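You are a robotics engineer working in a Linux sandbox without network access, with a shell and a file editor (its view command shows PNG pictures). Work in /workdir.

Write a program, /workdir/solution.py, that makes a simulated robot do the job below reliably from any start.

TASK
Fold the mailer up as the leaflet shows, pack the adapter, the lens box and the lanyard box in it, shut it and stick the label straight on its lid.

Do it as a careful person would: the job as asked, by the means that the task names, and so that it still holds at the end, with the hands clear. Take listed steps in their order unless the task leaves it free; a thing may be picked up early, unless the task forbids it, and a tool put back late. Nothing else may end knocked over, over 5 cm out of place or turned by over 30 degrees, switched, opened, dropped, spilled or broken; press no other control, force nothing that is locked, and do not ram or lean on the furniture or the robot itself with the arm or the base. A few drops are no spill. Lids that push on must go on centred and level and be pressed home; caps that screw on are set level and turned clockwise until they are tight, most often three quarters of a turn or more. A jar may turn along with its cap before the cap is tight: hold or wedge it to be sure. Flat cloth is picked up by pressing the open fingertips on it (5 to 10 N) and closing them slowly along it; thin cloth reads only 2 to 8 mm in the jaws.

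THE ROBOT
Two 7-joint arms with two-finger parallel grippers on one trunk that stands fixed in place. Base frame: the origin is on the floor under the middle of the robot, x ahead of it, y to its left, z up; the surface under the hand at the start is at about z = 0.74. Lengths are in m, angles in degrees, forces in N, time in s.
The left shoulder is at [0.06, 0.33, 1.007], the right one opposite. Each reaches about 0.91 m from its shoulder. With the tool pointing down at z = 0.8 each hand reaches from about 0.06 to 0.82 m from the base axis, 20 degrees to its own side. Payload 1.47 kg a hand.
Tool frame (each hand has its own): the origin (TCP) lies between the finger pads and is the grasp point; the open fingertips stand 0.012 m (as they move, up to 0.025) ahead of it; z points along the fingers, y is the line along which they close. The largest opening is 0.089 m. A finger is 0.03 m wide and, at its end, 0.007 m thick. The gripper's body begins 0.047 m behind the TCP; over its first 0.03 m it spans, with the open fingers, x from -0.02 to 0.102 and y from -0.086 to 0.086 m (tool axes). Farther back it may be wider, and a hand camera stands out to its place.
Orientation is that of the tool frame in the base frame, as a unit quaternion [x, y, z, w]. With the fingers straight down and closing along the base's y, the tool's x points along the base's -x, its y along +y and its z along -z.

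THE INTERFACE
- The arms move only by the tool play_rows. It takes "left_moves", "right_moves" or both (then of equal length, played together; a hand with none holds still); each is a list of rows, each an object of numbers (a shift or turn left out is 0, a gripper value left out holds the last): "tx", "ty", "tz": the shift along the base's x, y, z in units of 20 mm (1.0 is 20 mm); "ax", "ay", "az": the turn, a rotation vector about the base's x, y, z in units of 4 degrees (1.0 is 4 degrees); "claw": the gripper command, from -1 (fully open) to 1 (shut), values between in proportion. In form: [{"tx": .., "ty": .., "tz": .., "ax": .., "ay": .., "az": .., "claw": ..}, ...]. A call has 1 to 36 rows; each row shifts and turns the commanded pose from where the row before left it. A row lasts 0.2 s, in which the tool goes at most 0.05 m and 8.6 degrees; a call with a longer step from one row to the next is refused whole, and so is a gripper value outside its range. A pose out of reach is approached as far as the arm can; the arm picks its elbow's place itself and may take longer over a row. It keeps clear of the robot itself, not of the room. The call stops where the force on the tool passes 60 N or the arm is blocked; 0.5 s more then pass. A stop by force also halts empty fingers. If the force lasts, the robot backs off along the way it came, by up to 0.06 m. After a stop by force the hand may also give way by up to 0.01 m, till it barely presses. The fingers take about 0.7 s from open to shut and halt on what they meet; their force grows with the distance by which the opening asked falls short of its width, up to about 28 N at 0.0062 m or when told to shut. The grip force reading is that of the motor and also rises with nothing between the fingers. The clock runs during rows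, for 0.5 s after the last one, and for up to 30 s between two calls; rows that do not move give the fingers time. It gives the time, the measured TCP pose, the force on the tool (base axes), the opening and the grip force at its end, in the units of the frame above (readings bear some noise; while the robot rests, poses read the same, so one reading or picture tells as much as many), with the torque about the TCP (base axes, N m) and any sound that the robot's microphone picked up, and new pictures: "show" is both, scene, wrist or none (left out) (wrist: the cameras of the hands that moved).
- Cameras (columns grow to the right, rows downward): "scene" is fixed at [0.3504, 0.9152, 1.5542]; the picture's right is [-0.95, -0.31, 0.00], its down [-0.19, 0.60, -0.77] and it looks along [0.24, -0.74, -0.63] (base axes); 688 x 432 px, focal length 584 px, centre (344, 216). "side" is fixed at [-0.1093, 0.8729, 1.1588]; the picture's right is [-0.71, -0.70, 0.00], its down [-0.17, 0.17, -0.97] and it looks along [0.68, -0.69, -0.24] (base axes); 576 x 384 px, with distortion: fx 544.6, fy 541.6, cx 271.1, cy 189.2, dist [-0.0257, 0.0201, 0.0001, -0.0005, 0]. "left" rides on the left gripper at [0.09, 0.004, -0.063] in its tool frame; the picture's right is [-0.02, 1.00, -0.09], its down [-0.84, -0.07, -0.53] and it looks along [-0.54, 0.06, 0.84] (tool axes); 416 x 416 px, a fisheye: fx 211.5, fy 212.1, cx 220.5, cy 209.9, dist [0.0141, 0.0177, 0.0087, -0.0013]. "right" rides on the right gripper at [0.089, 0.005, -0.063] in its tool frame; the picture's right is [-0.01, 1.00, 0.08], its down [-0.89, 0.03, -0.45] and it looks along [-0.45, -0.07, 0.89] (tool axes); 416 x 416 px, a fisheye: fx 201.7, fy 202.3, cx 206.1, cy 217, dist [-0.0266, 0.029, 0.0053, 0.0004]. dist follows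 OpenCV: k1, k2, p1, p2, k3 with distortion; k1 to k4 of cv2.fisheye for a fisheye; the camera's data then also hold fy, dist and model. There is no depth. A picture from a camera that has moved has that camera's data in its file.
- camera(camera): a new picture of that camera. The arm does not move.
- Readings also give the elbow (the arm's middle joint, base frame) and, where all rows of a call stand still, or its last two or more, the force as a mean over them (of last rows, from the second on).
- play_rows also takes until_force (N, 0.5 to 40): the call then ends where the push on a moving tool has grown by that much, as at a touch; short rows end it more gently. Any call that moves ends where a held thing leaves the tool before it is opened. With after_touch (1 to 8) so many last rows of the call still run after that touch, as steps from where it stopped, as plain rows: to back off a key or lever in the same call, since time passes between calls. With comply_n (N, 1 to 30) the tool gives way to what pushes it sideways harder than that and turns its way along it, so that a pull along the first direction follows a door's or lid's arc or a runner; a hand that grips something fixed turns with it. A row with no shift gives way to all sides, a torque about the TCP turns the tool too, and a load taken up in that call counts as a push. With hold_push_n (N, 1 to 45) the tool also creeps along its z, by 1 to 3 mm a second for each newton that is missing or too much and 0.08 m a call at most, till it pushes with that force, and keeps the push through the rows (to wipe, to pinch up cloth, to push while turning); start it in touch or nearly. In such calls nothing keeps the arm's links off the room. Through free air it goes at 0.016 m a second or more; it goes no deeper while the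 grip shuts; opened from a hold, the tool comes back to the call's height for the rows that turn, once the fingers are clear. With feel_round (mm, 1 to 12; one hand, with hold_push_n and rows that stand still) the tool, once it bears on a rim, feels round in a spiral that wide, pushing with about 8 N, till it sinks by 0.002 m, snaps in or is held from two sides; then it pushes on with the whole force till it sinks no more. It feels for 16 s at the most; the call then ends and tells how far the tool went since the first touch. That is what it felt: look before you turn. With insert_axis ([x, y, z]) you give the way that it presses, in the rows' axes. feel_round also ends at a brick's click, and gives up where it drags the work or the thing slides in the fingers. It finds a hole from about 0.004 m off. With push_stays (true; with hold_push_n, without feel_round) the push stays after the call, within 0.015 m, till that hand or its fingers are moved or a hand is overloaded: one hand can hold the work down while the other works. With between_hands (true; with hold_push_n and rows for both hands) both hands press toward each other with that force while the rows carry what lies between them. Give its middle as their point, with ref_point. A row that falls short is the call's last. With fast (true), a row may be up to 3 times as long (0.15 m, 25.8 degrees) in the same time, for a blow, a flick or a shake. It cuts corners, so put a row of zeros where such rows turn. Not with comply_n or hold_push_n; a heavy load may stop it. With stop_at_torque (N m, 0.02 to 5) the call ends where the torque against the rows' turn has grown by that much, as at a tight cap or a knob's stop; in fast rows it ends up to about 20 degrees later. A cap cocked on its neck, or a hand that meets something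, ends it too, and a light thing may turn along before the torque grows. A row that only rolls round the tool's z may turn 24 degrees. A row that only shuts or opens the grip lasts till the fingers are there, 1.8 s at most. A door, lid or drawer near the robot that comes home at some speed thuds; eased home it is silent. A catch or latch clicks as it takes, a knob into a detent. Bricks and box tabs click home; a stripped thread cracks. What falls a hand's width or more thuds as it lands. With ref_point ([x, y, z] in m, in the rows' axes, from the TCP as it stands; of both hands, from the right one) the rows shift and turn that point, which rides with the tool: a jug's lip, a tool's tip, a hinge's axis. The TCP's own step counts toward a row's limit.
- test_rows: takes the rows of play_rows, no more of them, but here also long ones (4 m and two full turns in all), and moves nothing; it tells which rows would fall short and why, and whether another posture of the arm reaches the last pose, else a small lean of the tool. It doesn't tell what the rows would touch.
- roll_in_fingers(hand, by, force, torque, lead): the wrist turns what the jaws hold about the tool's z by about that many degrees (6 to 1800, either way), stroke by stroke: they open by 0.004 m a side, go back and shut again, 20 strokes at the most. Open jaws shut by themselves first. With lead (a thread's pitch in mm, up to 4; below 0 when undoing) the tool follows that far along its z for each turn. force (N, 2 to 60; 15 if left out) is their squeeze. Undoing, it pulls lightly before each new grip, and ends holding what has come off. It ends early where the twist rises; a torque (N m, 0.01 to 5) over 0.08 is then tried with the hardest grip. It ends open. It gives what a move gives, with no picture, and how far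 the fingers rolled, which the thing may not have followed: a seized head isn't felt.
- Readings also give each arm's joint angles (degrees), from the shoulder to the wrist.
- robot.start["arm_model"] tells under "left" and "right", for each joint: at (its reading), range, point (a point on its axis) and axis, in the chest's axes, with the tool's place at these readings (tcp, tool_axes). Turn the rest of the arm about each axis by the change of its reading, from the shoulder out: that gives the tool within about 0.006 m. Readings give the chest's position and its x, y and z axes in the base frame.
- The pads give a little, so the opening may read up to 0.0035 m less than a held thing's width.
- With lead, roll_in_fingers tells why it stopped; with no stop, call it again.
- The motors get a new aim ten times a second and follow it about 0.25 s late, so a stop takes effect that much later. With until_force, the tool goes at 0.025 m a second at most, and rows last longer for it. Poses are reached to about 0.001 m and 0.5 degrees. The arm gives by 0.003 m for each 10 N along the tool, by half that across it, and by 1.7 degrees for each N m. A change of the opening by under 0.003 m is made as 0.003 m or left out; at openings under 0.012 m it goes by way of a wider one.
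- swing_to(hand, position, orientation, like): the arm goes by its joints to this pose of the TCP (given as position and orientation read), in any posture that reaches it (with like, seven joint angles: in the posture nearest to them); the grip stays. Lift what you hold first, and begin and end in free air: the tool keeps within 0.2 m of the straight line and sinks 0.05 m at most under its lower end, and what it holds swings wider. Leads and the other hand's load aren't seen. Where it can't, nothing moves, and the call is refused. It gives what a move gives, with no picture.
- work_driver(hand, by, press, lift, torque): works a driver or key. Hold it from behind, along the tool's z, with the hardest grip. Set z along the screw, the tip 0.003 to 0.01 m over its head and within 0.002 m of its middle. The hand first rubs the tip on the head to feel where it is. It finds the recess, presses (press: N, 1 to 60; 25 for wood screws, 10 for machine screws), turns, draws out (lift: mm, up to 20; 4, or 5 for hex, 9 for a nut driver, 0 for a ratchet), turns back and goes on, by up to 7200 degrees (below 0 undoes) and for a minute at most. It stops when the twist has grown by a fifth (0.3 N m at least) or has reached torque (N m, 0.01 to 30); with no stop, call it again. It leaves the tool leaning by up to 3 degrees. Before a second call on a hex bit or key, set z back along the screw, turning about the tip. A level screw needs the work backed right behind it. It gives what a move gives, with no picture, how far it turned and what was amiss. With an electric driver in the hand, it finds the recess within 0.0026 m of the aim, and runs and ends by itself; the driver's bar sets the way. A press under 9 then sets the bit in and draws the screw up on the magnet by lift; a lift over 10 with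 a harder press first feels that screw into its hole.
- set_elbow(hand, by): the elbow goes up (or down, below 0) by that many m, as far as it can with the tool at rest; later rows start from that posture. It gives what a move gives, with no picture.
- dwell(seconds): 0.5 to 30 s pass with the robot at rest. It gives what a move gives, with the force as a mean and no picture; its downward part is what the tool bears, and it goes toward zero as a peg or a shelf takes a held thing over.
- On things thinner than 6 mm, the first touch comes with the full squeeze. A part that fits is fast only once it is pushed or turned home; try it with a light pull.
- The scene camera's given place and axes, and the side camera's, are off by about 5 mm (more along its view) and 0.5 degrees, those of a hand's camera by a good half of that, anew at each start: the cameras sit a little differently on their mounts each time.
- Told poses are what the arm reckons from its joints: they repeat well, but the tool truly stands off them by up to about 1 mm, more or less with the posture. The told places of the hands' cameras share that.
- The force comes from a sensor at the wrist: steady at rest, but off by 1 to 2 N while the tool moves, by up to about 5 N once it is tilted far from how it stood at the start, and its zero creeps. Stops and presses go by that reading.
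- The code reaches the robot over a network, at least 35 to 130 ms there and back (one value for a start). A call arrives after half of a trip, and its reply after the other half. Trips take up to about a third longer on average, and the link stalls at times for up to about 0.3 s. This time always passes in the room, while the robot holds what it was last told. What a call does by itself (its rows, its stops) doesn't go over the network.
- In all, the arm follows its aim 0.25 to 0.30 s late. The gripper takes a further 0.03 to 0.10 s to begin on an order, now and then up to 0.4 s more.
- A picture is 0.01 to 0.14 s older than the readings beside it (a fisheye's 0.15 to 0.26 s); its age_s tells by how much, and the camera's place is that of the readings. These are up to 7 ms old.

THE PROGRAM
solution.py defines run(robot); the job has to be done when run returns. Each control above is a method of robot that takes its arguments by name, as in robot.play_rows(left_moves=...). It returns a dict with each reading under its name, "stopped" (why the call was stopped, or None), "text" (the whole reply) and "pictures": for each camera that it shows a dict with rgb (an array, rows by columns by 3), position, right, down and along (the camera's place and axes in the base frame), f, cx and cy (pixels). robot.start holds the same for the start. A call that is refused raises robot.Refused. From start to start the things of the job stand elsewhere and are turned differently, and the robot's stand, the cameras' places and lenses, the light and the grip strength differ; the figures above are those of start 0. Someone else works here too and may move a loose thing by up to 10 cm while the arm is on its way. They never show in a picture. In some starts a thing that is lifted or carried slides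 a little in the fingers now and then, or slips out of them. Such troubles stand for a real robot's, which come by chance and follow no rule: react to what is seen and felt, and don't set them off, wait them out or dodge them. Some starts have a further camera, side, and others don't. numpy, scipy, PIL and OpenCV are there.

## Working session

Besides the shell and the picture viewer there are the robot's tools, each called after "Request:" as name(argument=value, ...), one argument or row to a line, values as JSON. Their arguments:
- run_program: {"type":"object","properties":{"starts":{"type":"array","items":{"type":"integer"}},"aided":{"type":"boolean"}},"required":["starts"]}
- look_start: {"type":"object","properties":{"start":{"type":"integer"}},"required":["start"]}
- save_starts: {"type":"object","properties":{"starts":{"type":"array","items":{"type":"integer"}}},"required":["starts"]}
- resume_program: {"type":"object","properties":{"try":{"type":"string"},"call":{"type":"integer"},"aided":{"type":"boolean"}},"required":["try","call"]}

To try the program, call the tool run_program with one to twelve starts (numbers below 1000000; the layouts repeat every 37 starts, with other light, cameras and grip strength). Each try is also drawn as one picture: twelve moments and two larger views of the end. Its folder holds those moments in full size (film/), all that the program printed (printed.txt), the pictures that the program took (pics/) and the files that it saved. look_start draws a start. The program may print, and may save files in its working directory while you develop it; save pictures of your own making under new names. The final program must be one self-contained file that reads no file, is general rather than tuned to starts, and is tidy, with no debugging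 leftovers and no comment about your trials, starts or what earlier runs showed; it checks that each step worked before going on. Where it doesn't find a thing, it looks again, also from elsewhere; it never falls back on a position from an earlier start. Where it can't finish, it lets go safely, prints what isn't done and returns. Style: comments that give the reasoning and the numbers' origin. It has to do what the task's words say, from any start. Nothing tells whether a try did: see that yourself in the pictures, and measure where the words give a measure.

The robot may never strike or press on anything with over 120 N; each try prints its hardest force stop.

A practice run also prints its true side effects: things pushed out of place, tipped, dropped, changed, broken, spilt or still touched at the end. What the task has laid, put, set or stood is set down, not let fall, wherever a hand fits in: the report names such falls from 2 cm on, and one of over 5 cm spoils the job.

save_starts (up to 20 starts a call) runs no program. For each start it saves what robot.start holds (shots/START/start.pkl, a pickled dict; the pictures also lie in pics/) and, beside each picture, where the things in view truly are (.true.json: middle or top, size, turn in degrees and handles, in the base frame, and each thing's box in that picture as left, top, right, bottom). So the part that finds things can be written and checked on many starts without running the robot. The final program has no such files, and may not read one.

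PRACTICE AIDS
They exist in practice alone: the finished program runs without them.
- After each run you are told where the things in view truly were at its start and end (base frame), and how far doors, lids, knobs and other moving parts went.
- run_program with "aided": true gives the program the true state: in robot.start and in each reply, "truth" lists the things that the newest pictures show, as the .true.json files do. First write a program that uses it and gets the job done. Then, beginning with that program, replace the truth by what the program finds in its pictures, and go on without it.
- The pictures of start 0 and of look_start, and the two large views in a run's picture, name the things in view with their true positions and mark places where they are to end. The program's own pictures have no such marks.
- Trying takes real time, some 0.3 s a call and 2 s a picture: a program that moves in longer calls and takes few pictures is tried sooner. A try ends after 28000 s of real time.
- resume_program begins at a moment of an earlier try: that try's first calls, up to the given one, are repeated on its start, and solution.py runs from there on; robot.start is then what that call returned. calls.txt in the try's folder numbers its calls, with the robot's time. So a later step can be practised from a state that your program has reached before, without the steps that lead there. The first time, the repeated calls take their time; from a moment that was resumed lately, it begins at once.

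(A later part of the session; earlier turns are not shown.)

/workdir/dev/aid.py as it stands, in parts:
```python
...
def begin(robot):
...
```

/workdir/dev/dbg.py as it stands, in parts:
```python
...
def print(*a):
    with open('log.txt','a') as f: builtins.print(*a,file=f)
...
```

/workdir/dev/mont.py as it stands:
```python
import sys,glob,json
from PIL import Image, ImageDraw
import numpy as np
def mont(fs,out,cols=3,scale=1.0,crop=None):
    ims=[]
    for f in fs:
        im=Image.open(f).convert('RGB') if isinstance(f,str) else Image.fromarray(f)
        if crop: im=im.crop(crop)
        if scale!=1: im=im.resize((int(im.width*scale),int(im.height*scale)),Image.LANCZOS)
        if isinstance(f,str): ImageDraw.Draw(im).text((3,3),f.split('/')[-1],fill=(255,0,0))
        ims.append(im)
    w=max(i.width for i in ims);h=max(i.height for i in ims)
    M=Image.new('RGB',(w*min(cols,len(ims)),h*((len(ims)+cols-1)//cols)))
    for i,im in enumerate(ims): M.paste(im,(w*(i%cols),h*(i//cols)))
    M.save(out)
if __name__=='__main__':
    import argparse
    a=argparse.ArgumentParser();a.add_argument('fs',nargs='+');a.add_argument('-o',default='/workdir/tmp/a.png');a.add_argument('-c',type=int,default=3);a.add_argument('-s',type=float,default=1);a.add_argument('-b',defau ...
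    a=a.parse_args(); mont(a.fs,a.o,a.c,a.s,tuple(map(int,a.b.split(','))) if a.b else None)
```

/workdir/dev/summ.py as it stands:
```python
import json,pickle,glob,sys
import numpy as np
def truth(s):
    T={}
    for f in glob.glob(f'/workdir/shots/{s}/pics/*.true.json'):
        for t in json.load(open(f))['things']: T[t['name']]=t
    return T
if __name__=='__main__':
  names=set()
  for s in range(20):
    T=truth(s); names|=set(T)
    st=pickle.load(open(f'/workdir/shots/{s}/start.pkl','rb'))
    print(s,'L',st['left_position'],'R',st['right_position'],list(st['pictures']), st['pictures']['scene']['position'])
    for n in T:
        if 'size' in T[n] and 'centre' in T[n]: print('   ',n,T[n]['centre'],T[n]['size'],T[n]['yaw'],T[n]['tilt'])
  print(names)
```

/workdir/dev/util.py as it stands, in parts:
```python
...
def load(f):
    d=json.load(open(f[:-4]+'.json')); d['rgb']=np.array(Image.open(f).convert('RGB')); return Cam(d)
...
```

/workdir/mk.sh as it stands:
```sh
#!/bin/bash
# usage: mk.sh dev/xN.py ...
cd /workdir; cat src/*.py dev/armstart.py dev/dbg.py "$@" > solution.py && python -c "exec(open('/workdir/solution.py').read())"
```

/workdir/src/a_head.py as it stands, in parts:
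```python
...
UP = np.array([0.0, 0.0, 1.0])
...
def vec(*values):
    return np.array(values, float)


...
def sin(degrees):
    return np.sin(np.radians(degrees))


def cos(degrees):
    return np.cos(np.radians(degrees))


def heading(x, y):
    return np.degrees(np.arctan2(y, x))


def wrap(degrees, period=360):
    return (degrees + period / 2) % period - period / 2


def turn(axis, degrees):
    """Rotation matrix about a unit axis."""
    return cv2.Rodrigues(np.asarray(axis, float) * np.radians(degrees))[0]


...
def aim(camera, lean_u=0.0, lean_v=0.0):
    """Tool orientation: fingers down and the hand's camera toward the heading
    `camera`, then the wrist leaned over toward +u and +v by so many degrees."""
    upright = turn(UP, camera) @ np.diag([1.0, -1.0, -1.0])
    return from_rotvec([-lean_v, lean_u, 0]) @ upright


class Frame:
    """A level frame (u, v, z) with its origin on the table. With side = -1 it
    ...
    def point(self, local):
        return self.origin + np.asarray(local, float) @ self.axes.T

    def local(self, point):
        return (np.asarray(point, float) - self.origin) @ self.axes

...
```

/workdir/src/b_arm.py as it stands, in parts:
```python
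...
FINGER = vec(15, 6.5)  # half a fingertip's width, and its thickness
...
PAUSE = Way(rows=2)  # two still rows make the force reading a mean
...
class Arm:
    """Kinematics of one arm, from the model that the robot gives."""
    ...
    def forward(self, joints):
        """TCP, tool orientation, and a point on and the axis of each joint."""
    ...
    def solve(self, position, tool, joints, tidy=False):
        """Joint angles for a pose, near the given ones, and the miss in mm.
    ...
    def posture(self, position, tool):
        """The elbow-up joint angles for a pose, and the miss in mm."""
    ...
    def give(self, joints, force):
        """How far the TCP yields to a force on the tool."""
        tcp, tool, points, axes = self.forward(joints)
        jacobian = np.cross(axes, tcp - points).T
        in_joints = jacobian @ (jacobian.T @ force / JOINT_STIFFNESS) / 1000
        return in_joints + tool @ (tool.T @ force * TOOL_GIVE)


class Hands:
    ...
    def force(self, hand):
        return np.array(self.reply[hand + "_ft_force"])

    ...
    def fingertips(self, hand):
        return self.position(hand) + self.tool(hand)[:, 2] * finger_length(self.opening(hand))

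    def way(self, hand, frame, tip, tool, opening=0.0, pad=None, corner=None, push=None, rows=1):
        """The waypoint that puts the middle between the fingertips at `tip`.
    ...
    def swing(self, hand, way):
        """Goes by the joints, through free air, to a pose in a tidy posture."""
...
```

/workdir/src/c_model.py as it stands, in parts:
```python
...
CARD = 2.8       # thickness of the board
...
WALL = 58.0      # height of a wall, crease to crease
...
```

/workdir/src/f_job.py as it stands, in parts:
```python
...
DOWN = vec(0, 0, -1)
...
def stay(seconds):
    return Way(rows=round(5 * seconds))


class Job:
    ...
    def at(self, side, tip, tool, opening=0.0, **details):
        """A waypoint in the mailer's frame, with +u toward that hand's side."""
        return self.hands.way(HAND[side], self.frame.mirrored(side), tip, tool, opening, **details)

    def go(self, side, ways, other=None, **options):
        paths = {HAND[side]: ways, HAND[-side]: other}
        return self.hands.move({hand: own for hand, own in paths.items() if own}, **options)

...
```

```bash
cd /workdir && cat > /tmp/r.py <<'E'
import sys,pickle; sys.path.insert(0,'dev')
for f in ('a_head','b_arm','c_model'): exec(open(f'/workdir/src/{f}.py').read())
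from summ import truth
np.set_printoptions(precision=0,suppress=True,linewidth=200)
for s in range(37):
    T=truth(s); st=pickle.load(open(f'shots/{s}/start.pkl','rb')); A=Arm(st,'left'); l=T['label']
    G=Frame(1000*np.array(l['centre']),l['yaw'])
    p=G.point((-52,4,0)); d=p-A.shoulder; h=heading(*d[:2]); out=[]
    for lean in (30,45,60,70,80):
        tool=turn(UP,h)@aim(0,-lean); pos=p-tool[:,2]*24
        q,e=A.posture(pos,tool); out.append(e)
    print(s,G.origin,l['yaw'],'dist',round(np.linalg.norm(d[:2])),round(np.linalg.norm(d)),'dir in label frame',round(wrap(h-l['yaw'])),np.array(out),'mailer',1000*np.array(T['mailer']['centre'][:2]),T['mailer']['yaw'])
print(A.limits.T, A.points)
E
python /tmp/r.py; ls runs/043_start31/film; python dev/mont.py runs/043_start31/pics/*_right.png -c 4 -s 0.8
```

```text
0 [ 601. -356.  815.] -122.0 dist 861 882 dir in label frame 74 [115.   0.   0.   0.   0.] mailer [585. -47.] -89.0
1 [ 653. -310.  813.] -67.0 dist 825 848 dir in label frame 21 [0. 0. 0. 0. 0.] mailer [590.   6.] -81.0
2 [ 542. -425.  822.] -84.0 dist 851 871 dir in label frame 28 [60.  0.  0.  0.  0.] mailer [526. -71.] -128.0
3 [ 628. -334.  815.] -52.0 dist 822 844 dir in label frame 3 [0. 0. 0. 0. 0.] mailer [532.   9.] -115.0
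4 [ 506. -403.  810.] -69.0 dist 808 831 dir in label frame 11 [0. 0. 0. 0. 0.] mailer [542.   8.] -57.0
5 [ 576. -276.  807.] -71.0 dist 749 776 dir in label frame 23 [0. 0. 0. 0. 0.] mailer [529.  39.] -74.0
6 [ 668. -244.  812.] -97.0 dist 810 833 dir in label frame 57 [0. 0. 0. 0. 0.] mailer [548.   8.] -80.0
7 [ 555. -272.  810.] -109.0 dist 757 782 dir in label frame 62 [0. 0. 0. 0. 0.] mailer [570. -20.] 135.0
8 [ 440. -524.  824.] -122.0 dist 910 928 dir in label frame 59 [320. 140.  33.  57.  33.] mailer [ 529. -221.] -71.0
9 [ 475. -405.  820.] -100.0 dist 807 829 dir in label frame 42 [0. 0. 0. 0. 0.] mailer [ 531. -110.] -114.0
10 [ 499. -389.  814.] -123.0 dist 825 847 dir in label frame 68 [0. 0. 0. 0. 0.] mailer [555. -43.] -120.0
11 [ 674. -142.  809.] -67.0 dist 732 758 dir in label frame 32 [0. 0. 0. 0. 0.] mailer [573. 144.] -49.0
12 [ 597. -309.  809.] -68.0 dist 787 811 dir in label frame 20 [0. 0. 0. 0. 0.] mailer [568.  57.] -114.0
13 [ 544. -302.  812.] -108.0 dist 771 795 dir in label frame 59 [0. 0. 0. 0. 0.] mailer [535.  -5.] -139.0
14 [ 589. -518.  816.] -73.0 dist 951 970 dir in label frame 16 [298.  70. 320. 197.  64.] mailer [ 706. -222.] 121.0
15 [ 549. -177.  821.] -56.0 dist 654 680 dir in label frame 11 [0. 0. 0. 0. 0.] mailer [569. 140.] -38.0
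16 [ 535. -432.  812.] -92.0 dist 858 880 dir in label frame 36 [14.  0.  0.  0.  0.] mailer [ 570. -132.] -124.0
17 [ 573. -377.  820.] -88.0 dist 833 854 dir in label frame 36 [0. 0. 0. 0. 0.] mailer [565.   8.] -100.0
18 [ 658. -220.  820.] -59.0 dist 764 787 dir in label frame 18 [0. 0. 0. 0. 0.] mailer [541. 142.] -70.0
19 [ 554. -367.  825.] -126.0 dist 843 862 dir in label frame 75 [0. 0. 0. 0. 0.] mailer [598.  42.] -133.0
20 [ 637. -339.  817.] -108.0 dist 861 882 dir in label frame 62 [184.   0.   0.   0.   0.] mailer [604.  -8.] -100.0
21 [ 561. -431.  823.] -101.0 dist 878 897 dir in label frame 47 [282.   0.   0.   0.   0.] mailer [530. -69.] -108.0
22 [ 545. -553.  809.] -118.0 dist 983 1003 dir in label frame 59 [521. 476. 405. 100. 443.] mailer [ 606. -177.] -57.0
23 [ 489. -579.  811.] -69.0 dist 953 973 dir in label frame 5 [513.  74. 330. 138.  79.] mailer [ 518. -135.] -97.0
24 [ 562. -487.  821.] -112.0 dist 932 951 dir in label frame 56 [188. 161. 268.  98.  50.] mailer [ 531. -266.] -96.0
25 [ 706. -307.  806.] -41.0 dist 855 879 dir in label frame -4 [144.   0.   0.   0.   0.] mailer [557.  57.] -96.0
26 [ 596. -295.  812.] -97.0 dist 792 816 dir in label frame 51 [0. 0. 0. 0. 0.] mailer [434.  39.] -88.0
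27 [ 602. -401.  819.] -116.0 dist 891 911 dir in label frame 66 [288.  33.   0.   0.  38.] mailer [594. -84.] -97.0
28 [ 655. -219.  815.] -102.0 dist 788 811 dir in label frame 63 [0. 0. 0. 0. 0.] mailer [582. 119.] -82.0
29 [ 591. -362.  816.] -103.0 dist 843 865 dir in label frame 53 [0. 0. 0. 0. 0.] mailer [531. -59.] -81.0
30 [ 581. -395.  810.] -68.0 dist 843 866 dir in label frame 15 [0. 0. 0. 0. 0.] mailer [624.  -4.] -60.0
31 [ 527. -247.  820.] -69.0 dist 694 719 dir in label frame 20 [0. 0. 0. 0. 0.] mailer [469.  52.] -90.0
32 [ 655. -477.  812.] -54.0 dist 951 971 dir in label frame 1 [442.  71. 322. 130.  66.] mailer [627. -78.] -67.0
33 [ 610. -292.  824.] -93.0 dist 797 818 dir in label frame 47 [0. 0. 0. 0. 0.] mailer [520. 122.] -42.0
34 [ 582. -247.  810.] -95.0 dist 747 772 dir in label frame 50 [0. 0. 0. 0. 0.] mailer [567.  80.] -116.0
35 [ 481. -373.  813.] -79.0 dist 772 796 dir in label frame 22 [0. 0. 0. 0. 0.] mailer [489. -40.] -76.0
36 [ 695. -307.  816.] -80.0 dist 860 881 dir in label frame 37 [164.   0.   0.   0.   0.] mailer [601.  61.] -92.0
[[-175. -116. -175.   -3. -175.  -95. -175.]
 [ 175.  118.  175.  181.  175.  178.  175.]] [[  60.  330. 1007.]
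 [  60.  330. 1007.]
 [ -45.  392. 1274.]
 [   1.  377. 1295.]
 [ 331.  258. 1313.]
 [ 331.  258. 1313.]
 [ 402.  231. 1216.]]
00_0s.png
01_0s.png
02_0s.png
03_6s.png
04_6s.png
05_12s.png
06_12s.png
07_18s.png
08_18s.png
09_24s.png
10_24s.png
11_27s.png
```

View /workdir/tmp/a.png

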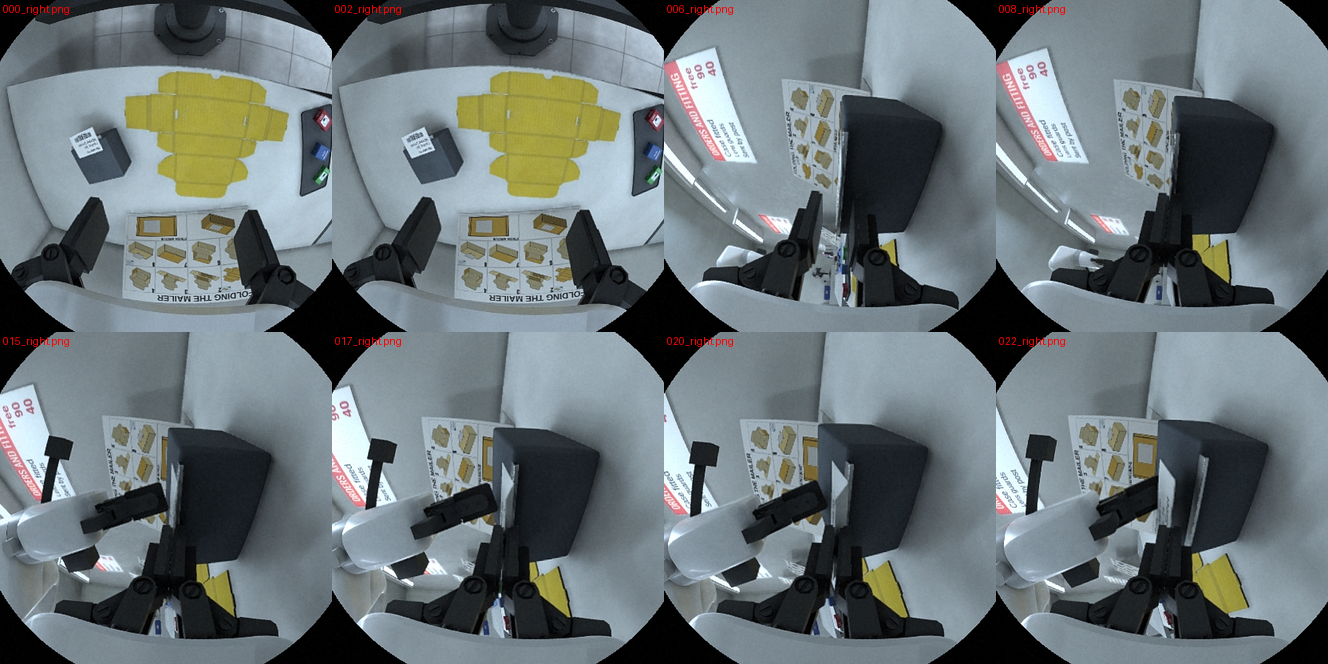

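```bash
cd /workdir && python dev/mont.py runs/043_start31/pics/{008,015,017,020,022}_right.png -c 5 -s 4 -b 180,140,250,290; sed -n '/^def run/,$p' runs/043_start31/solution.py; for d in runs/036* runs/037* runs/038* runs/044* runs/045*; do echo "== $d"; cat $d/log.txt | sed 's/\[ */[/g; s/  */ /g' | cut -c1-150; done
```

```text
def run(robot):
    J=begin(robot); J.guard=0; SPY.camera(camera='scene'); SPY.camera(camera='right')
    def note(t):
        SPY.camera(camera='right'); l=SPY.T['label']; print(SPY.n,t,G.local(H.fingertips('right')),H.opening('right'),H.force('right')@G.axes,'   label',G.local(1000*np.array(l['centre'])),l['yaw']-G.yaw,l['tilt'],l['foot_top_z'],SPY.T['label feeder']['centre'])
    l=SPY.T['label']; print(time.time())
    G=Frame(np.r_[1000*np.array(l['centre'][:2]),SPY.z0],l['yaw'])
    def w(a,v,z,o=0,**k): return H.way('right',G,(0,v,75.3+z),aim(0,0,a-90),o,**k)
    H.swing('right',w(35,-80,45,20))
    J.go(1,[w(15,-50,10,20),w(3,-45,1,20),w(3,-19,0.5,20,rows=3),PAUSE]); note('at')
    J.go(1,[w(3,-19,0.5,0,rows=3),PAUSE]); note('pinched')
    mode={-56:'pull',-69:'lift'}.get(round(l['yaw']),'down')
    if mode!='down':
        c=G.point((-25,50,75)); d=unit(H.arms['left'].shoulder[:2]-c[:2]); W=Frame(c,heading(*d)); t=aim(180,17)
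        p=lambda z,**k:H.way('left',W,(0,0,z),t,0,corner=DOWN,**k)
        H.swing('left',p(90)); J.go(-1,[p(30),p(1,rows=3),PAUSE]); print(W.local(H.fingertips('left')),H.joints('left')); J.go(-1,[stay(3)],hold_push_n=44,push_stays=True); print(H.force('left'))
    for d in (5,10,15,20,25,35,45,60):
        J.go(1,[{'pull':w(3,-19-d,0.5,rows=2),'lift':w(3+d,-19,d*1.2,rows=2),'down':w(3,-19,-d,rows=2)}[mode],stay(1)]); note(f' {mode} {d}')
        if d>6 and not 3<np.linalg.norm(H.force('right'))<35: break
== runs/036_start0
7 at [0.7 -16.4 76.8] 19.5 [0.9 -0.8 -0.4] label [0. 0. 75.] 0.0 0 [0.815, 0.816] [0.647, -0.384, 0.777]
[22.9 30.5 -0.8 140.9 -124.2 82. -96.6]
9 pinched [1.1 -17.2 75.8] 0.3 [-0.5 -0.1 0.2] label [0. 0. 76.] 0.0 0 [0.815, 0.817] [0.647, -0.384, 0.777]
11 turned 3 [1.1 -17.2 75.8] 0.3 [0.1 -0.5 -1.9] label [0. 0. 76.] 0.0 0 [0.815, 0.817] [0.647, -0.384, 0.777]
13 pull 19 [1. -17.3 75.9] 0.3 [-0.3 2.3 -3.8] label [0. 0. 76.] 0.0 0 [0.815, 0.817] [0.647, -0.384, 0.777]
15 pull 21 [1.3 -17.7 76.1] 0.3 [-1.4 4.8 -5. ] label [0. 0. 76.] 0.0 0 [0.815, 0.817] [0.647, -0.384, 0.777]
18 turned 30 [1.6 -13.5 85.1] 0.3 [-0.2 1.8 -11.6] label [0.9 4.1 85. ] 1.0 3 [0.819, 0.832] [0.647, -0.385, 0.78]
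20 pull 19 [1.5 -15.6 85.4] 0.3 [0.8 1.9 -11.5] label [0.6 2.8 86. ] 1.0 3 [0.819, 0.832] [0.646, -0.384, 0.78]
23 turned 60 [-0.5 -12.2 93.5] 0.3 [2.4 -7.9 -4.5] label [0.1 7.2 93. ] 0.0 5 [0.822, 0.843] [0.646, -0.383, 0.782]
25 pull 19 [-1.4 -12.6 94.3] 0.3 [1.1 -6.5 -5.3] label [0.1 7.2 92. ] 0.0 5 [0.822, 0.843] [0.646, -0.383, 0.782]
28 turned 90 [-2.5 -3.2 97.6] 1.9 [0.6 -9.5 -2.6] label [3.9 4.9 93. ] 0.0 5 [0.822, 0.845] [0.646, -0.383, 0.782]
30 pull 19 [-2.4 -1.3 97.9] 0.3 [-0.9 -4.7 -6.6] label [4.7 1.9 90. ] 0.0 3 [0.819, 0.84] [0.645, -0.382, 0.78]
33 free [-2.3 -0.2 101.7] 0.0 [0.4 -0.3 -0.3] label [0.5 -4.4 75. ] 0.0 0 [0.815, 0.816] [0.643, -0.381, 0.777]
== runs/037_start0
7 at [0.7 -17. 75.3] 19.5 [0.6 -0.8 -0.2] label [0. 0. 75.] 0.0 0 [0.815, 0.816] [0.647, -0.384, 0.777]
[23.9 33.6 -0.9 140.1 -124. 86.3 -95. ]
9 pinched [0.2 -17.3 75.3] 0.3 [0.5 -0.9 -0.3] label [0. 0. 75.] 0.0 0 [0.815, 0.816] [0.647, -0.384, 0.777]
11 pull 19 [0.2 -17.3 75.3] 0.3 [-0.6 2.8 0. ] label [0. 0. 75.] 0.0 0 [0.815, 0.816] [0.647, -0.384, 0.777]
[-110.2 59.6 160. ]
13 pull 22 [0.3 -17.4 75.3] 0.3 [-1.4 7.7 0. ] label [0. 0. 75.] 0.0 0 [0.815, 0.816] [0.647, -0.384, 0.777]
[-166.4 -0.8 270. ]
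15 pull 25 [0.3 -19.1 75.3] 0.3 [-2.6 10.8 -0.4] label [0.5 -0.8 75. ] 1.0 0 [0.815, 0.816] [0.646, -0.383, 0.777]
[-161. -9.2 130. ]
17 pull 28 [0.7 -22.8 75.3] 0.3 [-1.5 10.4 -0.3] label [0.5 -4.4 75. ] 1.0 0 [0.815, 0.816] [0.642, -0.381, 0.777]
[-168.9 21.5 260. ]
19 pull 31 [1. -23.9 75.6] 0.3 [-2.9 13.7 -0.1] label [1. -5.3 75. ] 1.0 0 [0.815, 0.816] [0.642, -0.381, 0.777]
[-227.2 19.4 240. ]
21 pull 35 [1.7 -27.7 75.1] 0.3 [-2.2 15.4 0. ] label [1.5 -9.7 75. ] 2.0 0 [0.815, 0.816] [0.639, -0.379, 0.777]
[-260.8 -2.4 290. ]
23 pull 40 [2. -32.9 75.2] 0.3 [-1. 13.3 -0.2] label [2. -14.2 75. ] 2.0 0 [0.815, 0.816] [0.635, -0.376, 0.777]
[-191.2 18.9 10. ]
25 pull 50 [2.9 -41.4 75.3] 0.3 [-1.1 15.9 -0.2] label [2.5 -22.2 75. ] 2.0 0 [0.815, 0.816] [0.628, -0.373, 0.777]
[-199.1 49.6 130. ]
== runs/038_start0
1799074096.5352068
5 at [-0.3 -14.7 75.8] 20.0 [0.3 -0.4 -0.4] label [0. 0. 75.] 0.0 0 [0.815, 0.816] [0.646, -0.384, 0.777]
[12.5 30.7 8.4 141.7 -127.8 85.6 -98.6]
7 pinched [-0.4 -15.4 75.6] 0.3 [-1.5 -1.5 -0.5] label [0. 0. 76.] 0.0 0 [0.815, 0.817] [0.646, -0.384, 0.777]
9 turned 45 [-0.5 -13.9 79.1] 0.3 [-1.6 -2.1 -0.5] label [0.6 2.8 82. ] 0.0 0 [0.815, 0.83] [0.646, -0.384, 0.777]
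11 pull 7 [-0.4 -14. 79.2] 0.3 [-3.3 1.3 -3.6] label [0.6 2.8 82. ] 0.0 0 [0.815, 0.83] [0.646, -0.384, 0.777]
13 pull 9 [-0. -14.2 79.1] 0.3 [-3.9 3.8 -6.4] label [0.6 2.8 82. ] 0.0 0 [0.815, 0.83] [0.646, -0.384, 0.777]
15 pull 12 [0.6 -15.9 79.5] 0.3 [-2.7 5.4 -9.1] label [1.2 1.9 82. ] 1.0 0 [0.815, 0.83] [0.644, -0.384, 0.777]
17 pull 16 [2.4 -20.4 79.7] 0.3 [-0.9 3.9 -12.7] label [3. -2.9 83. ] 1.0 0 [0.815, 0.83] [0.64, -0.383, 0.777]
19 pull 22 [3.3 -24.3 83.9] 0.3 [-0.2 4.1 -13. ] label [4.2 -6.8 86. ] 1.0 2 [0.818, 0.834] [0.635, -0.38, 0.779]
21 pull 30 [3.9 -30. 88.5] 0.3 [0.9 3.7 -12.7] label [4.3 -12.6 90. ] 1.0 4 [0.821, 0.839] [0.629, -0.377, 0.781]
== runs/038_start1
1799074097.450597
5 at [-0. -15.5 75.9] 19.5 [0.3 -0.3 -0.1] label [0. 0. 76.] 0.0 0 [0.812, 0.813] [0.702, -0.29, 0.775]
[-2.4 33. -10.9 137.7 144.9 82.2 -79.6]
7 pinched [0. -15.9 76.1] 0.5 [0.3 -2.9 1. ] label [0. 0. 76.] 0.0 0 [0.812, 0.814] [0.702, -0.29, 0.775]
9 turned 80 [0.2 -10.9 80.9] 0.5 [0.4 -1.4 1.9] label [0.4 8.5 85. ] 0.0 0 [0.812, 0.833] [0.702, -0.29, 0.775]
11 pull 7 [0. -11.1 82. ] 0.5 [-0.1 -0.6 -1.4] label [0.4 8.5 85. ] 0.0 0 [0.812, 0.833] [0.702, -0.29, 0.775]
13 pull 9 [-0.6 -11.5 83.8] 0.5 [0.5 1. -1.2] label [-0. 7.6 85. ] 0.0 0 [0.812, 0.833] [0.702, -0.29, 0.775]
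15 pull 12 [0. -12.1 86.7] 0.5 [-1.3 0.5 -2.1] label [-0. 7.6 85. ] 0.0 0 [0.812, 0.833] [0.702, -0.29, 0.775]
17 pull 16 [-0. -12.8 90.2] 0.5 [0.4 0.8 -2.5] label [-0. 7.6 85. ] 0.0 0 [0.812, 0.833] [0.702, -0.29, 0.775]
19 pull 22 [-0.6 -13.5 93.8] 0.5 [0.2 1.9 -9.2] label [-0. 7.6 85. ] 0.0 0 [0.812, 0.833] [0.702, -0.29, 0.775]
 [20] STOP stopped in row 4 (right hand): the held thing left the tool; the commanded pose is now the measured one
22 pull 30 [0.1 -15.4 105.4] 0.0 [0.3 -0.1 0.2] label [0. 0. 75.] 0.0 0 [0.812, 0.813] [0.702, -0.29, 0.775]
== runs/044_start31
1799074914.217724
5 at [0.1 -8.8 76.1] 20.1 [1.1 -0.2 0. ] label [0. 0. 75.] 0.0 0 [0.82, 0.821] [0.577, -0.228, 0.782]
7 pinched [0.7 -9.4 75.6] 0.3 [0.8 0.2 0.7] label [0. 0. 76.] 0.0 0 [0.82, 0.822] [0.577, -0.228, 0.782]
9 down 8 [0.5 -9.4 75.4] 0.3 [1. 0.1 5.3] label [0. 0. 76.] 0.0 0 [0.82, 0.822] [0.577, -0.228, 0.782]
11 down 14 [0.4 -9.5 75.4] 0.3 [1.3 0. 10.7] label [0. 0. 76.] 0.0 0 [0.82, 0.821] [0.577, -0.228, 0.782]
13 down 20 [0.3 -9.7 75.4] 0.3 [1.8 -1.3 16.5] label [0. 0. 76.] 0.0 0 [0.82, 0.821] [0.577, -0.228, 0.782]
15 down 26 [0.5 -9.8 75.4] 0.3 [1.8 -1.1 20.2] label [0. 0. 76.] 0.0 0 [0.82, 0.821] [0.577, -0.228, 0.782]
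17 down 32 [0.5 -10. 75.3] 0.3 [1.9 -0.4 25.8] label [0. 0. 75.] 0.0 0 [0.82, 0.821] [0.577, -0.228, 0.782]
19 down 38 [0.3 -10.2 75.4] 0.3 [2.6 0.4 30.5] label [0. 0. 75.] 0.0 0 [0.82, 0.821] [0.577, -0.228, 0.782]
21 down 44 [0.3 -10.3 75.4] 0.3 [2. 0.2 34.9] label [0. 0. 75.] 0.0 0 [0.82, 0.821] [0.577, -0.228, 0.782]
23 back [0.5 -10.1 75.2] 0.3 [3.4 -1.3 0.2] label [0. 0. 76.] 0.0 0 [0.82, 0.822] [0.577, -0.228, 0.782]
25 lift [-0.5 -13.9 75.3] 0.3 [2.7 5.1 -9.6] label [-1.4 -3.7 76. ] -1.0 0 [0.82, 0.822] [0.573, -0.229, 0.782]
== runs/045_start0
1799075018.9922402
5 at [0.4 -8.7 75.7] 20.0 [0.2 -0.6 -0.5] label [0. 0. 75.] 0.0 0 [0.815, 0.816] [-0.1 -0. -0. ]
7 pinched [0.4 -9.5 75.2] 0.3 [0.6 -0.9 -0.4] label [0. 0. 76.] 0.0 0 [0.815, 0.817] [-0.1 -0. -0. ]
9 draw -25 [1.5 -16.8 75. ] 0.3 [-1.7 14. -0.1] label [0.6 -6.7 76. ] 1.0 0 [0.815, 0.817] [-0.3 -7.2 -0. ]
11 draw -40 [2.5 -33.8 75.5] 0.3 [-0.2 11.8 -0.4] label [1.3 -22.8 76. ] 2.0 0 [0.815, 0.817] [-0.2 -22.5 -0. ]
13 draw -55 [3.1 -47. 75.6] 0.3 [0.1 14.2 -0.3] label [1.5 -34.5 76. ] 3.0 0 [0.815, 0.817] [-0.8 -34.7 -0. ]
15 draw -70 [3.5 -62.4 75.5] 0.3 [0.8 14.2 -0.6] label [1.9 -48.3 76. ] 4.0 0 [0.815, 0.817] [-1.8 -48.2 -0. ]
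17 draw -85 [3.1 -77.3 75.7] 0.3 [1.3 13.8 -0.3] label [0.9 -61.9 76. ] 5.0 0 [0.815, 0.817] [-3.6 -62.3 -0. ]
 [18] STOP stopped in row 9 (right hand): the force on the tool passed its limit at 60 N (the readings are from after the stop); the commanded pose is
19 draw -9 [-9.7 -51.1 75.4] 0.3 [1.5 4.1 -12.1] label [-10.1 -40.5 76. ] 0.0 0 [0.815, 0.817] [-10.2 -40.5 -0. ]
21 roll (0, 8, 0) [-23.5 -29.6 87.7] 4.0 [-13.8 -33.6 16.6] label [-23.1 -21.5 88. ] -8.0 6 [0.823, 0.832] [-16.4 -26.7 6. ]
[281.9 -696.4 140. ]
 [22] STOP stopped in row 3 (right hand): the held thing left the tool; the commanded pose is now the measured one
24 roll (0, -8, 0) [-0.2 -15.5 77.2] 6.4 [8.5 -16.3 3.6] label [-4.7 -17.1 79. ] 4.0 4 [0.816, 0.822] [-6.1 -16.7 4. ]
[155.9 958.2 150. ]
26 roll (0, 0, 0) [2.9 -15.7 74.2] 4.5 [10.5 -16.7 0.5] label [-1.1 -17.2 76. ] 3.0 0 [0.815, 0.817] [-4.8 -17.1 1. ]
[72.1 563.9 -190. ]
28 tug 12 [2.3 -15.4 75. ] 4.0 [8.5 -15.2 -0.1] label [-1.6 -16.3 77. ] 3.0 1 [0.816, 0.817] [-4.8 -17.1 1. ]
30 tug 20 [-0.4 -17.4 77. ] 4.0 [7.5 -19.6 3.2] label [-4.1 -17.9 78. ] 1.0 2 [0.817, 0.82] [-5.4 -19.8 2. ]
32 tug 30 [-0.4 -21.2 77.8] 4.0 [12. -29. 8.5] label [-3.2 -23.2 80. ] 1.0 2 [0.818, 0.821] [-3.6 -24.6 3. ]
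34 tug up 12 [-0.5 -20.3 77.5] 4.0 [11.3 -27.6 8.3] label [-2.9 -21.8 79. ] 1.0 2 [0.818, 0.821] [-4.1 -23.7 2. ]
36 tug up 20 [0.3 -19.6 77.5] 4.0 [13. -29.1 9.4] label [-2. -21.3 79. ] 1.0 2 [0.818, 0.82] [-3. -21.8 2. ]
38 tug up 30 [0.3 -18.2 78.7] 4.0 [11.5 -25.5 6.8] label [-1.7 -19.9 80. ] 1.0 3 [0.818, 0.822] [-3. -21.8 3. ]
40 lift [-0.1 -17.2 80.4] 4.0 [6.1 -11.2 -3.2] label [-2.8 -18.2 82. ] 1.0 4 [0.82, 0.824] [-3.5 -21. 4. ]
```

View /workdir/tmp/a.png

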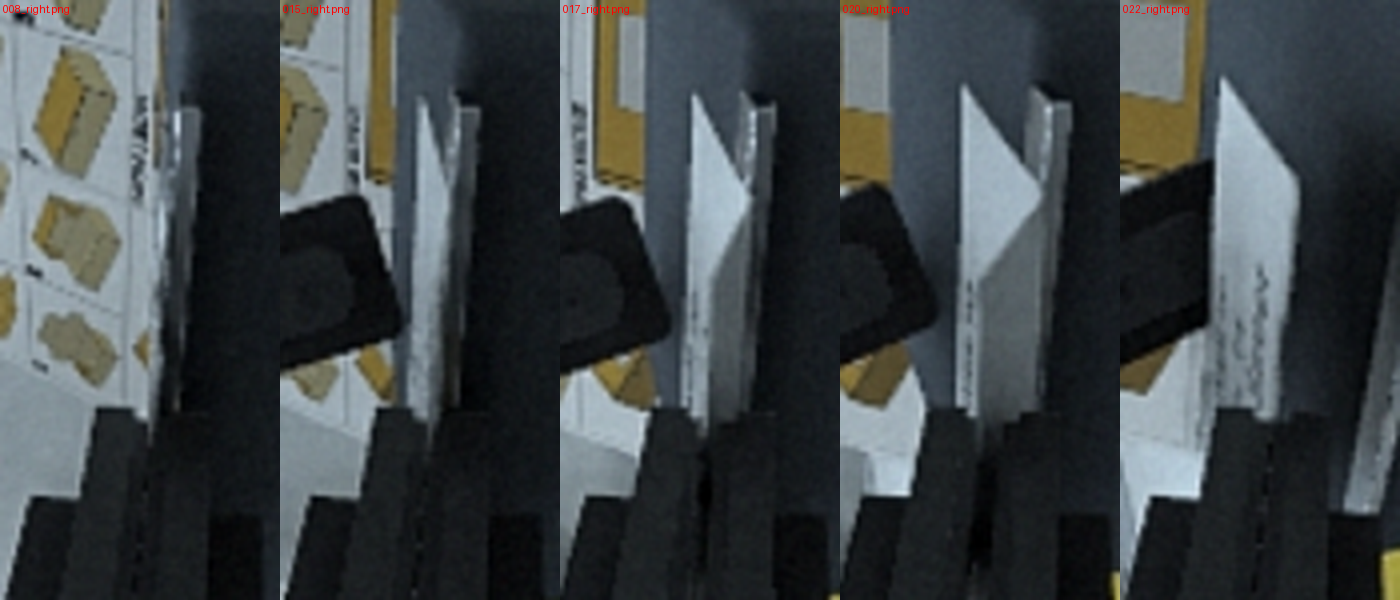

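```bash
cd /workdir
cat > /tmp/r.py <<'E'
import sys,pickle; sys.path.insert(0,'dev')
for f in ('a_head','b_arm','c_model'): exec(open(f'/workdir/src/{f}.py').read())
np.set_printoptions(precision=0,suppress=True,linewidth=200)
st=pickle.load(open(f'shots/0/start.pkl','rb')); A=Arm(st,'left')
P=A.points; print(np.linalg.norm(P[3]-P[0]),np.linalg.norm(P[4]-P[3]),(A.tcp-P[4])@A.tool)
for lean in (0,10,20,30,40,50,60,70,80):
    best=None
    for d in range(600,1000,5):
        tool=turn(UP,-60)@aim(0,-lean); p=A.shoulder+[d*cos(-60),d*sin(-60),-192]
        seed=best[1] if best else A.posture(p-24*tool[:,2],tool)[0]
        q,e=A.solve(p-24*tool[:,2],tool,seed)
        if e<1: best=(d,q)
        else: break
    if best: print(lean,best,A.give(best[1],vec(0,0,-25)),A.forward(best[1])[2][[3,4,6]].tolist().__repr__()[:0],A.forward(best[1])[2][[3,4,6]].ravel())
E
python /tmp/r.py; python dev/mont.py runs/043_start31/film/09_24s.png runs/035_start0/film/*_33[45]s.png -c 2
```

```text
297.67542726936676 351.1854353471966 [-50.  57. 247.]
0 (715, array([60., 65., -0., 37.,  0., 78.,  0.])) [ -3.   5. -23.]  [ 204.   81. 1083.  379. -224. 1086.  417. -289.  989.]
10 (760, array([60., 65.,  0., 41., -0., 65.,  0.])) [ -3.   5. -26.]  [ 203.   81. 1085.  379. -223. 1068.  425. -302.  986.]
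20 (805, array([60., 67.,  0., 40., -0., 53.,  0.])) [ -3.   5. -28.]  [ 205.   78. 1071.  380. -225. 1043.  433. -316.  978.]
30 (845, array([60., 72.,  0., 37., -0., 41.,  0.])) [ -3.   5. -30.]  [ 207.   75. 1050.  382. -228. 1011.  439. -327.  965.]
40 (875, array([60., 75., -0., 38.,  0., 27.,  0.])) [ -3.   5. -32.]  [ 208.   73. 1033.  381. -227.  973.  441. -331.  948.]
50 (895, array([60., 78., -0., 38.,  0., 13.,  0.])) [ -3.   5. -33.]  [ 209.   72. 1015.  379. -223.  931.  441. -330.  927.]
60 (905, array([60., 83., -0., 37.,  0., -0.,  0.])) [ -2.   4. -33.]  [ 208.   72.  989.  376. -218.  885.  437. -324.  902.]
70 (900, array([ 60.,  87.,  -0.,  39.,   0., -15.,   0.])) [ -2.   4. -32.]  [ 208.   74.  972.  370. -207.  836.  428. -308.  874.]
80 (885, array([ 60.,  92.,  -0.,  37.,   0., -29.,  -0.])) [ -2.   4. -31.]  [ 205.   78.  944.  362. -194.  787.  417. -288.  845.]Traceback (most recent call last):
  File "/workdir/dev/mont.py", line 19, in <module>
    a=a.parse_args(); mont(a.fs,a.o,a.c,a.s,tuple(map(int,a.b.split(','))) if a.b else None)
                      ~~~~^^^^^^^^^^^^^^^^^^^^^^^^^^^^^^^^^^^^^^^^^^^^^^^^^^^^^^^^^^^^^^^^^^
  File "/workdir/dev/mont.py", line 7, in mont
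    im=Image.open(f).convert('RGB') if isinstance(f,str) else Image.fromarray(f)
       ~~~~~~~~~~^^^
    fp = builtins.open(filename, "rb")
FileNotFoundError: [Errno 2] No such file or directory: 'runs/035_start0/film/*_33[45]s.png'
```

View /workdir/tmp/a.png

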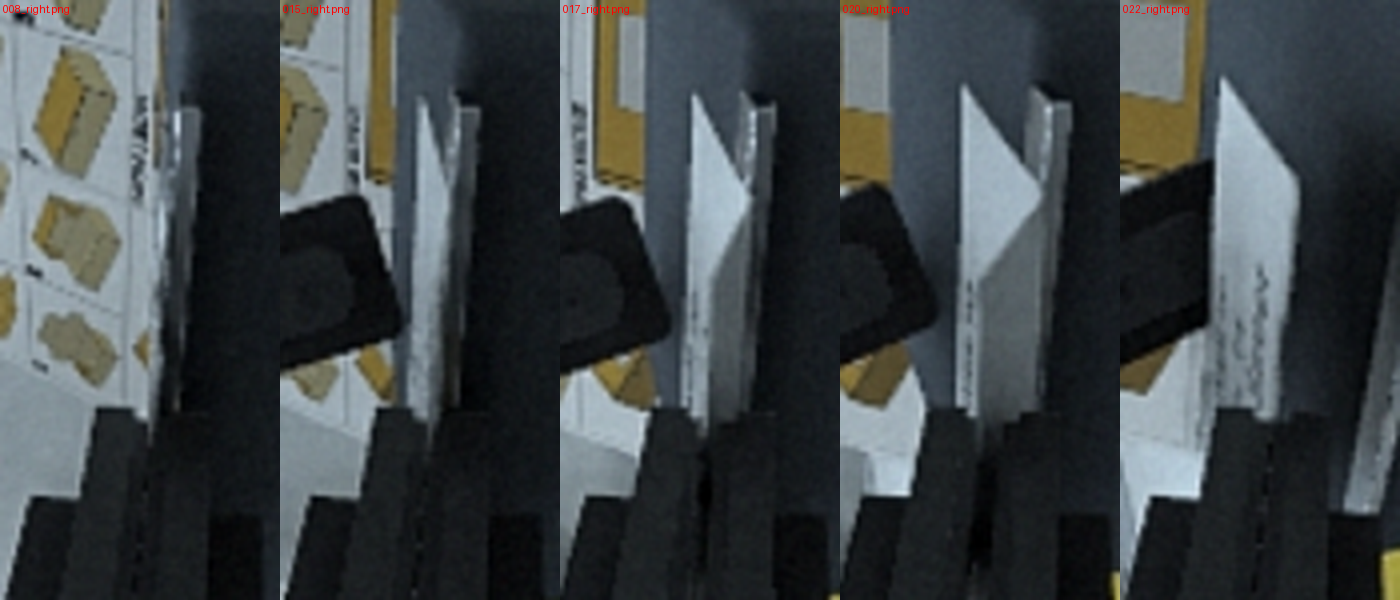

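```bash
cd /workdir && cat >> src/f_job.py <<'E'


    def shove_feeder(self, label, shift):
        """Slides the feeder with two fingertips against one of its faces."""
        normal = round(heading(*-shift[:2]) / 90) * 90
        face = Frame(label.point(FEEDER_MIDDLE), label.yaw + normal)
        shift = turn(UP, -normal) @ shift
        camera = min((0, 180), key=lambda angle: abs(wrap(face.yaw + angle)))
        touch = vec(FEEDER_SIZE[normal // 90 % 2] / 2 + FINGER[0], 0, -35)
        touch[1] = 20 * shift[1] / shift[0]

        def jaws(place, out=0, up=0):
            return self.hands.way("right", face, place + (out, 0, up), aim(camera), 60)

        self.hands.swing("right", jaws(touch, 15, 110))
        self.go(1, [jaws(touch, 15, 60), jaws(touch, 15)])
        self.go(1, [jaws(touch + shift), PAUSE], stride=8); self.note('shoved', 1)
        self.go(1, [jaws(touch + shift, 15), jaws(touch + shift, 15, 110)])

    def peel_label(self, label):
        """The label clings harder than the feeder weighs on its front, so the
        left hand holds the feeder down while the right one lifts the label."""
        toward = heading(*(FEEDER_CORNER - label.local(self.hands.arms["left"].shoulder))[:2])
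        spot = vec(-45 - 15 * sin(toward) - 5 * cos(toward), FEEDER_CORNER[1], 0)
        finger = turn(UP, toward) @ aim(90, -50)
        self.label_grip = turn(UP, np.clip(toward - 45, 0, 25)) @ aim(0, 0, -86)

        def holding(z, **details):
            return self.hands.way("left", label, spot + z * UP, finger, corner=DOWN, **details)

        def jaws(back, z, pitch=0, opening=0, **details):
            tip = vec(0, -11 - FINGER[0] * self.label_grip[1, 0], z) - back * self.label_grip[:, 2]
            return self.hands.way("right", label, tip, turn((-1, 0, 0), pitch) @ self.label_grip, opening, **details)

        self.hands.swing("right", jaws(70, 65, 32, 20))
        self.go(1, [jaws(40, 10, 12, 20), jaws(35, 0, 0, 20), jaws(0, 0, 0, 20, rows=3), jaws(0, 0, rows=3), PAUSE]); self.note('pinched', 1)
        self.hands.swing("left", holding(90))
        self.go(-1, [holding(12), holding(0, rows=3), holding(0, push=24 * DOWN, rows=6), PAUSE]); self.note('held', 1)
        idle = self.hands.force("right")
        for lift in range(16, 57, 8):
            self.go(1, [jaws(0, lift, 10, rows=3), PAUSE]); self.note(f'lift {lift}', 1)
            if np.linalg.norm(self.hands.force("right") - idle) < 7:
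                break
        self.go(-1, [holding(0, rows=4), holding(40), self.hands.way("left", label, spot + 40 * UP - 130 * finger[:, 2], finger)])
        self.go(1, [jaws(50, 65, 25)], stride=15); self.note('free', 1)

    def stick_label(self):
        grip = self.label_grip

        def jaws(z, back=0, pitch=24, opening=0, **details):
            tool = turn((-1, 0, 0), pitch) @ grip
            return self.at(1, vec(LABEL_U, -14, z) - back * tool[:, 2] - FINGER[0] * grip[1, 0] * turn((-1, 0, 0), pitch)[:, 1], tool, opening, **details)

        def dab(u, v, z, **details):
            return self.at(-1, (-LABEL_U - u, v, BOX_TOP + z), aim(0, 12), corner=DOWN, **details)

        self.hands.swing("left", self.at(-1, (110, 20, 150), aim(180, 20)))
        self.go(1, [jaws(BOX_TOP + 75)], stride=20)
        self.go(1, [jaws(BOX_TOP + 20), jaws(BOX_TOP + 8, rows=3), PAUSE], stride=15); self.note('laid', -1)
        self.hands.swing("left", dab(-60, 22, 90))
        self.go(-1, [dab(0, 22, 20), dab(0, 22, 1, rows=3), dab(0, 22, 0, push=6 * DOWN, rows=2), stay(1)]); self.note('tacked', -1)
        self.go(1, [jaws(BOX_TOP + 12, opening=8), jaws(BOX_TOP + 12, 35, opening=8, rows=3), jaws(BOX_TOP + 60, 70, opening=8)]); self.note('off', -1)
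        self.go(-1, [dab(0, 22, 15, rows=2), PAUSE]); self.note('up', -1)
        for u, v in ((0, 5), (0, -20)):
            self.go(-1, [dab(u, v, 20), dab(u, v, 1, rows=3), dab(u, v, 0, push=7 * DOWN, rows=2), stay(1)]); self.note('dab', -1)
            self.go(-1, [dab(u, v, 20, rows=2), PAUSE]); self.note('up', -1)
E
cat >> src/c_model.py <<'E'


BOX_TOP = WALL + CARD
LABEL_U = 15.0  # the leaflet shows the label this far right of the lid's middle
LABEL_SIZE = vec(80, 60)
# The feeder, in the frame of the label that lies on it.
FEEDER_SIZE = vec(120, 110, 75)
FEEDER_MIDDLE = vec(0, 57, 0)
FEEDER_CORNER = vec(-52, 14, 0)
E
cat > dev/x13.py <<'E'
def lab():
    l=SPY.T['label']; return Frame(np.r_[1000*np.array(l['centre'][:2]),SPY.z0+75.5],l['yaw'])
def run(robot):
    J=begin(robot); J.guard=0; SPY.camera(camera='scene'); SPY.camera(camera='right'); G=lab(); n0=J.note
    def note(t,s):
        n0(t,s); l=SPY.T['label']; f=SPY.T.get('label feeder',l); F=G if abs(1000*l['centre'][1]-G.origin[1])<150 else J.frame
        print('      label',F.local(1000*np.array(l['centre'])),l['yaw']-F.yaw,l['tilt'],l['foot_top_z'],'tip',F.local(H.fingertips('right')),'feeder',G.local(1000*np.array(f['centre']))-(0,53,-38),f['yaw']-G.yaw,f['tilt'])
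    J.note=note
    d=G.local(H.arms['left'].shoulder)-FEEDER_CORNER; short=np.linalg.norm(d[:2])-872; G1=G
    if short>0:
        a=heading(*d[:2]); n=round(a/90)*90; b=n+np.clip(a-n,-20,20); shift=vec(cos(b),sin(b),0)*(short+8)/cos(a-b); print(short,shift)
        J.shove_feeder(G,shift); SPY.camera(camera='scene'); SPY.camera(camera='right'); G1=lab()
    J.peel_label(G1)
    if SPY.last['clock']>200: J.stick_label()
    elif short>0: H.swing('left',H.way('left',Frame([500,200,900],0),(0,0,0),aim(0))); J.shove_feeder(G1,-shift)
E
./mk.sh dev/aid.py dev/x13.py
```

```text
(no output)
```

Request:
resume_program(
  try="033_start0",
  call=207,
  aided=true,
)

```text
start 0: the program ran to its end; ended at 367 s after 32 calls; force stops 0; side effects: none; picture: runs/047_start0/film.png
truly, at the start (base frame, m): mailer middle [0.585, -0.047, 0.741], turned -89.0 degrees; adapter middle [0.747, 0.438, 0.756], turned 23.0 degrees; mailer inside top [0.589, -0.047, 0.743], turned -89.0 degrees; lens box middle [0.664, 0.383, 0.754], turned 123.0 degrees; lanyard box middle [0.58, 0.317, 0.752], turned 15.0 degrees; label middle [0.601, -0.356, 0.815], turned -122.0 degrees; mailer front wall middle [0.509, -0.048, 0.741], turned to 0.0 degrees (shut 90.0, open 0.0); mailer right outer wall middle [0.586, -0.169, 0.741], turned to -0.0 degrees (shut 90.0, open 0.0); mailer right front ear middle [0.512, -0.158, 0.741], turned to -0.0 degrees (shut 90.0, open 0.0); mailer back wall middle [0.66, -0.045, 0.741], turned to -0.0 degrees (shut 90.0, open 0.0); mailer right wall top middle [0.587, -0.201, 0.741], turned to -0.0 degrees (shut 90.0, open 0.0); mailer right back ear middle [0.66, -0.155, 0.741], turned to 0.0 degrees (shut 90.0, open 0.0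); mailer right inner wall middle [0.587, -0.233, 0.741], turned to -0.0 degrees (shut 90.0, open 0.0); mailer left front ear middle [0.509, 0.062, 0.741], turned to -0.0 degrees (shut 90.0, open 0.0); mailer left outer wall middle [0.583, 0.076, 0.741], turned to -0.0 degrees (shut 90.0, open 0.0); mailer lid middle [0.734, -0.044, 0.741], turned to -0.0 degrees (shut 90.0, open 0.0)
truly, at the end (base frame, m): adapter middle [0.747, 0.438, 0.756], turned 23.0 degrees; lens box middle [0.664, 0.383, 0.754], turned 123.0 degrees; lanyard box middle [0.58, 0.317, 0.752], turned 15.0 degrees; label middle [0.592, -0.498, 0.74], turned 74.0 degrees; mailer lid middle [0.472, -0.029, 0.797], turned to 91.5 degrees (shut 90.0, open 0.0); mailer right wall top middle [0.465, -0.119, 0.799], turned to 94.8 degrees (shut 90.0, open 0.0); mailer tuck flap middle [0.428, -0.026, 0.769], turned to 88.0 degrees (shut 90.0, open 0.0); mailer front wall middle [0.425, -0.026, 0.77], turned to 89.1 degrees (shut 90.0, open 0.0); mailer right lid wing middle [0.468, -0.111, 0.776], turned to 90.7 degrees (shut 90.0, open 0.0); mailer right inner wall middle [0.466, -0.115, 0.77], turned to 84.5 degrees (shut 90.0, open 0.0); mailer right front ear middle [0.439, -0.117, 0.769], turned to 89.4 degrees (shut 90.0, open 0.0); mailer back wall middle [0.517, -0.032, 0.77], turned to 91.3 degrees (shut 90.0, open 0.0); mailer right outer wall middle [0.465, -0.122, 0.77], turned to 89.5 degrees (shut 90.0, open 0.0); mailer left wall top middle [0.478, 0.061, 0.799], turned to 94.3 degrees (shut 90.0, open 0.0); mailer left lid wing middle [0.478, 0.05, 0.776], turned to 99.3 degrees (shut 90.0, open 0.0); mailer left inner wall middle [0.477, 0.057, 0.771], turned to 85.0 degrees (shut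 90.0, open 0.0)
truly, parts that move: mailer front wall turns from 90 (shut) to 0 (open) degrees: 0 at the start, 0 to 89.1 on the way, 89.1 at the end; mailer right outer wall turns from 90 (shut) to 0 (open) degrees: -0 at the start, -0 to 89.5 on the way, 89.5 at the end; mailer right front ear turns from 90 (shut) to 0 (open) degrees: -0 at the start, -0 to 89.4 on the way, 89.4 at the end; mailer back wall turns from 90 (shut) to 0 (open) degrees: -0 at the start, -0 to 91.3 on the way, 91.3 at the end; mailer right wall top turns from 90 (shut) to 0 (open) degrees: -0 at the start, -0 to 94.8 on the way, 94.8 at the end; mailer right back ear turns from 90 (shut) to 0 (open) degrees: 0 at the start, 0 to 0 on the way, 0 at the end; mailer right inner wall turns from 90 (shut) to 0 (open) degrees: -0 at the start, -0 to 84.5 on the way, 84.5 at the end; mailer left front ear turns from 90 (shut) to 0 (open) degrees: -0 at the start, -0 to 89.4 on the way, 89.4 at the end
```

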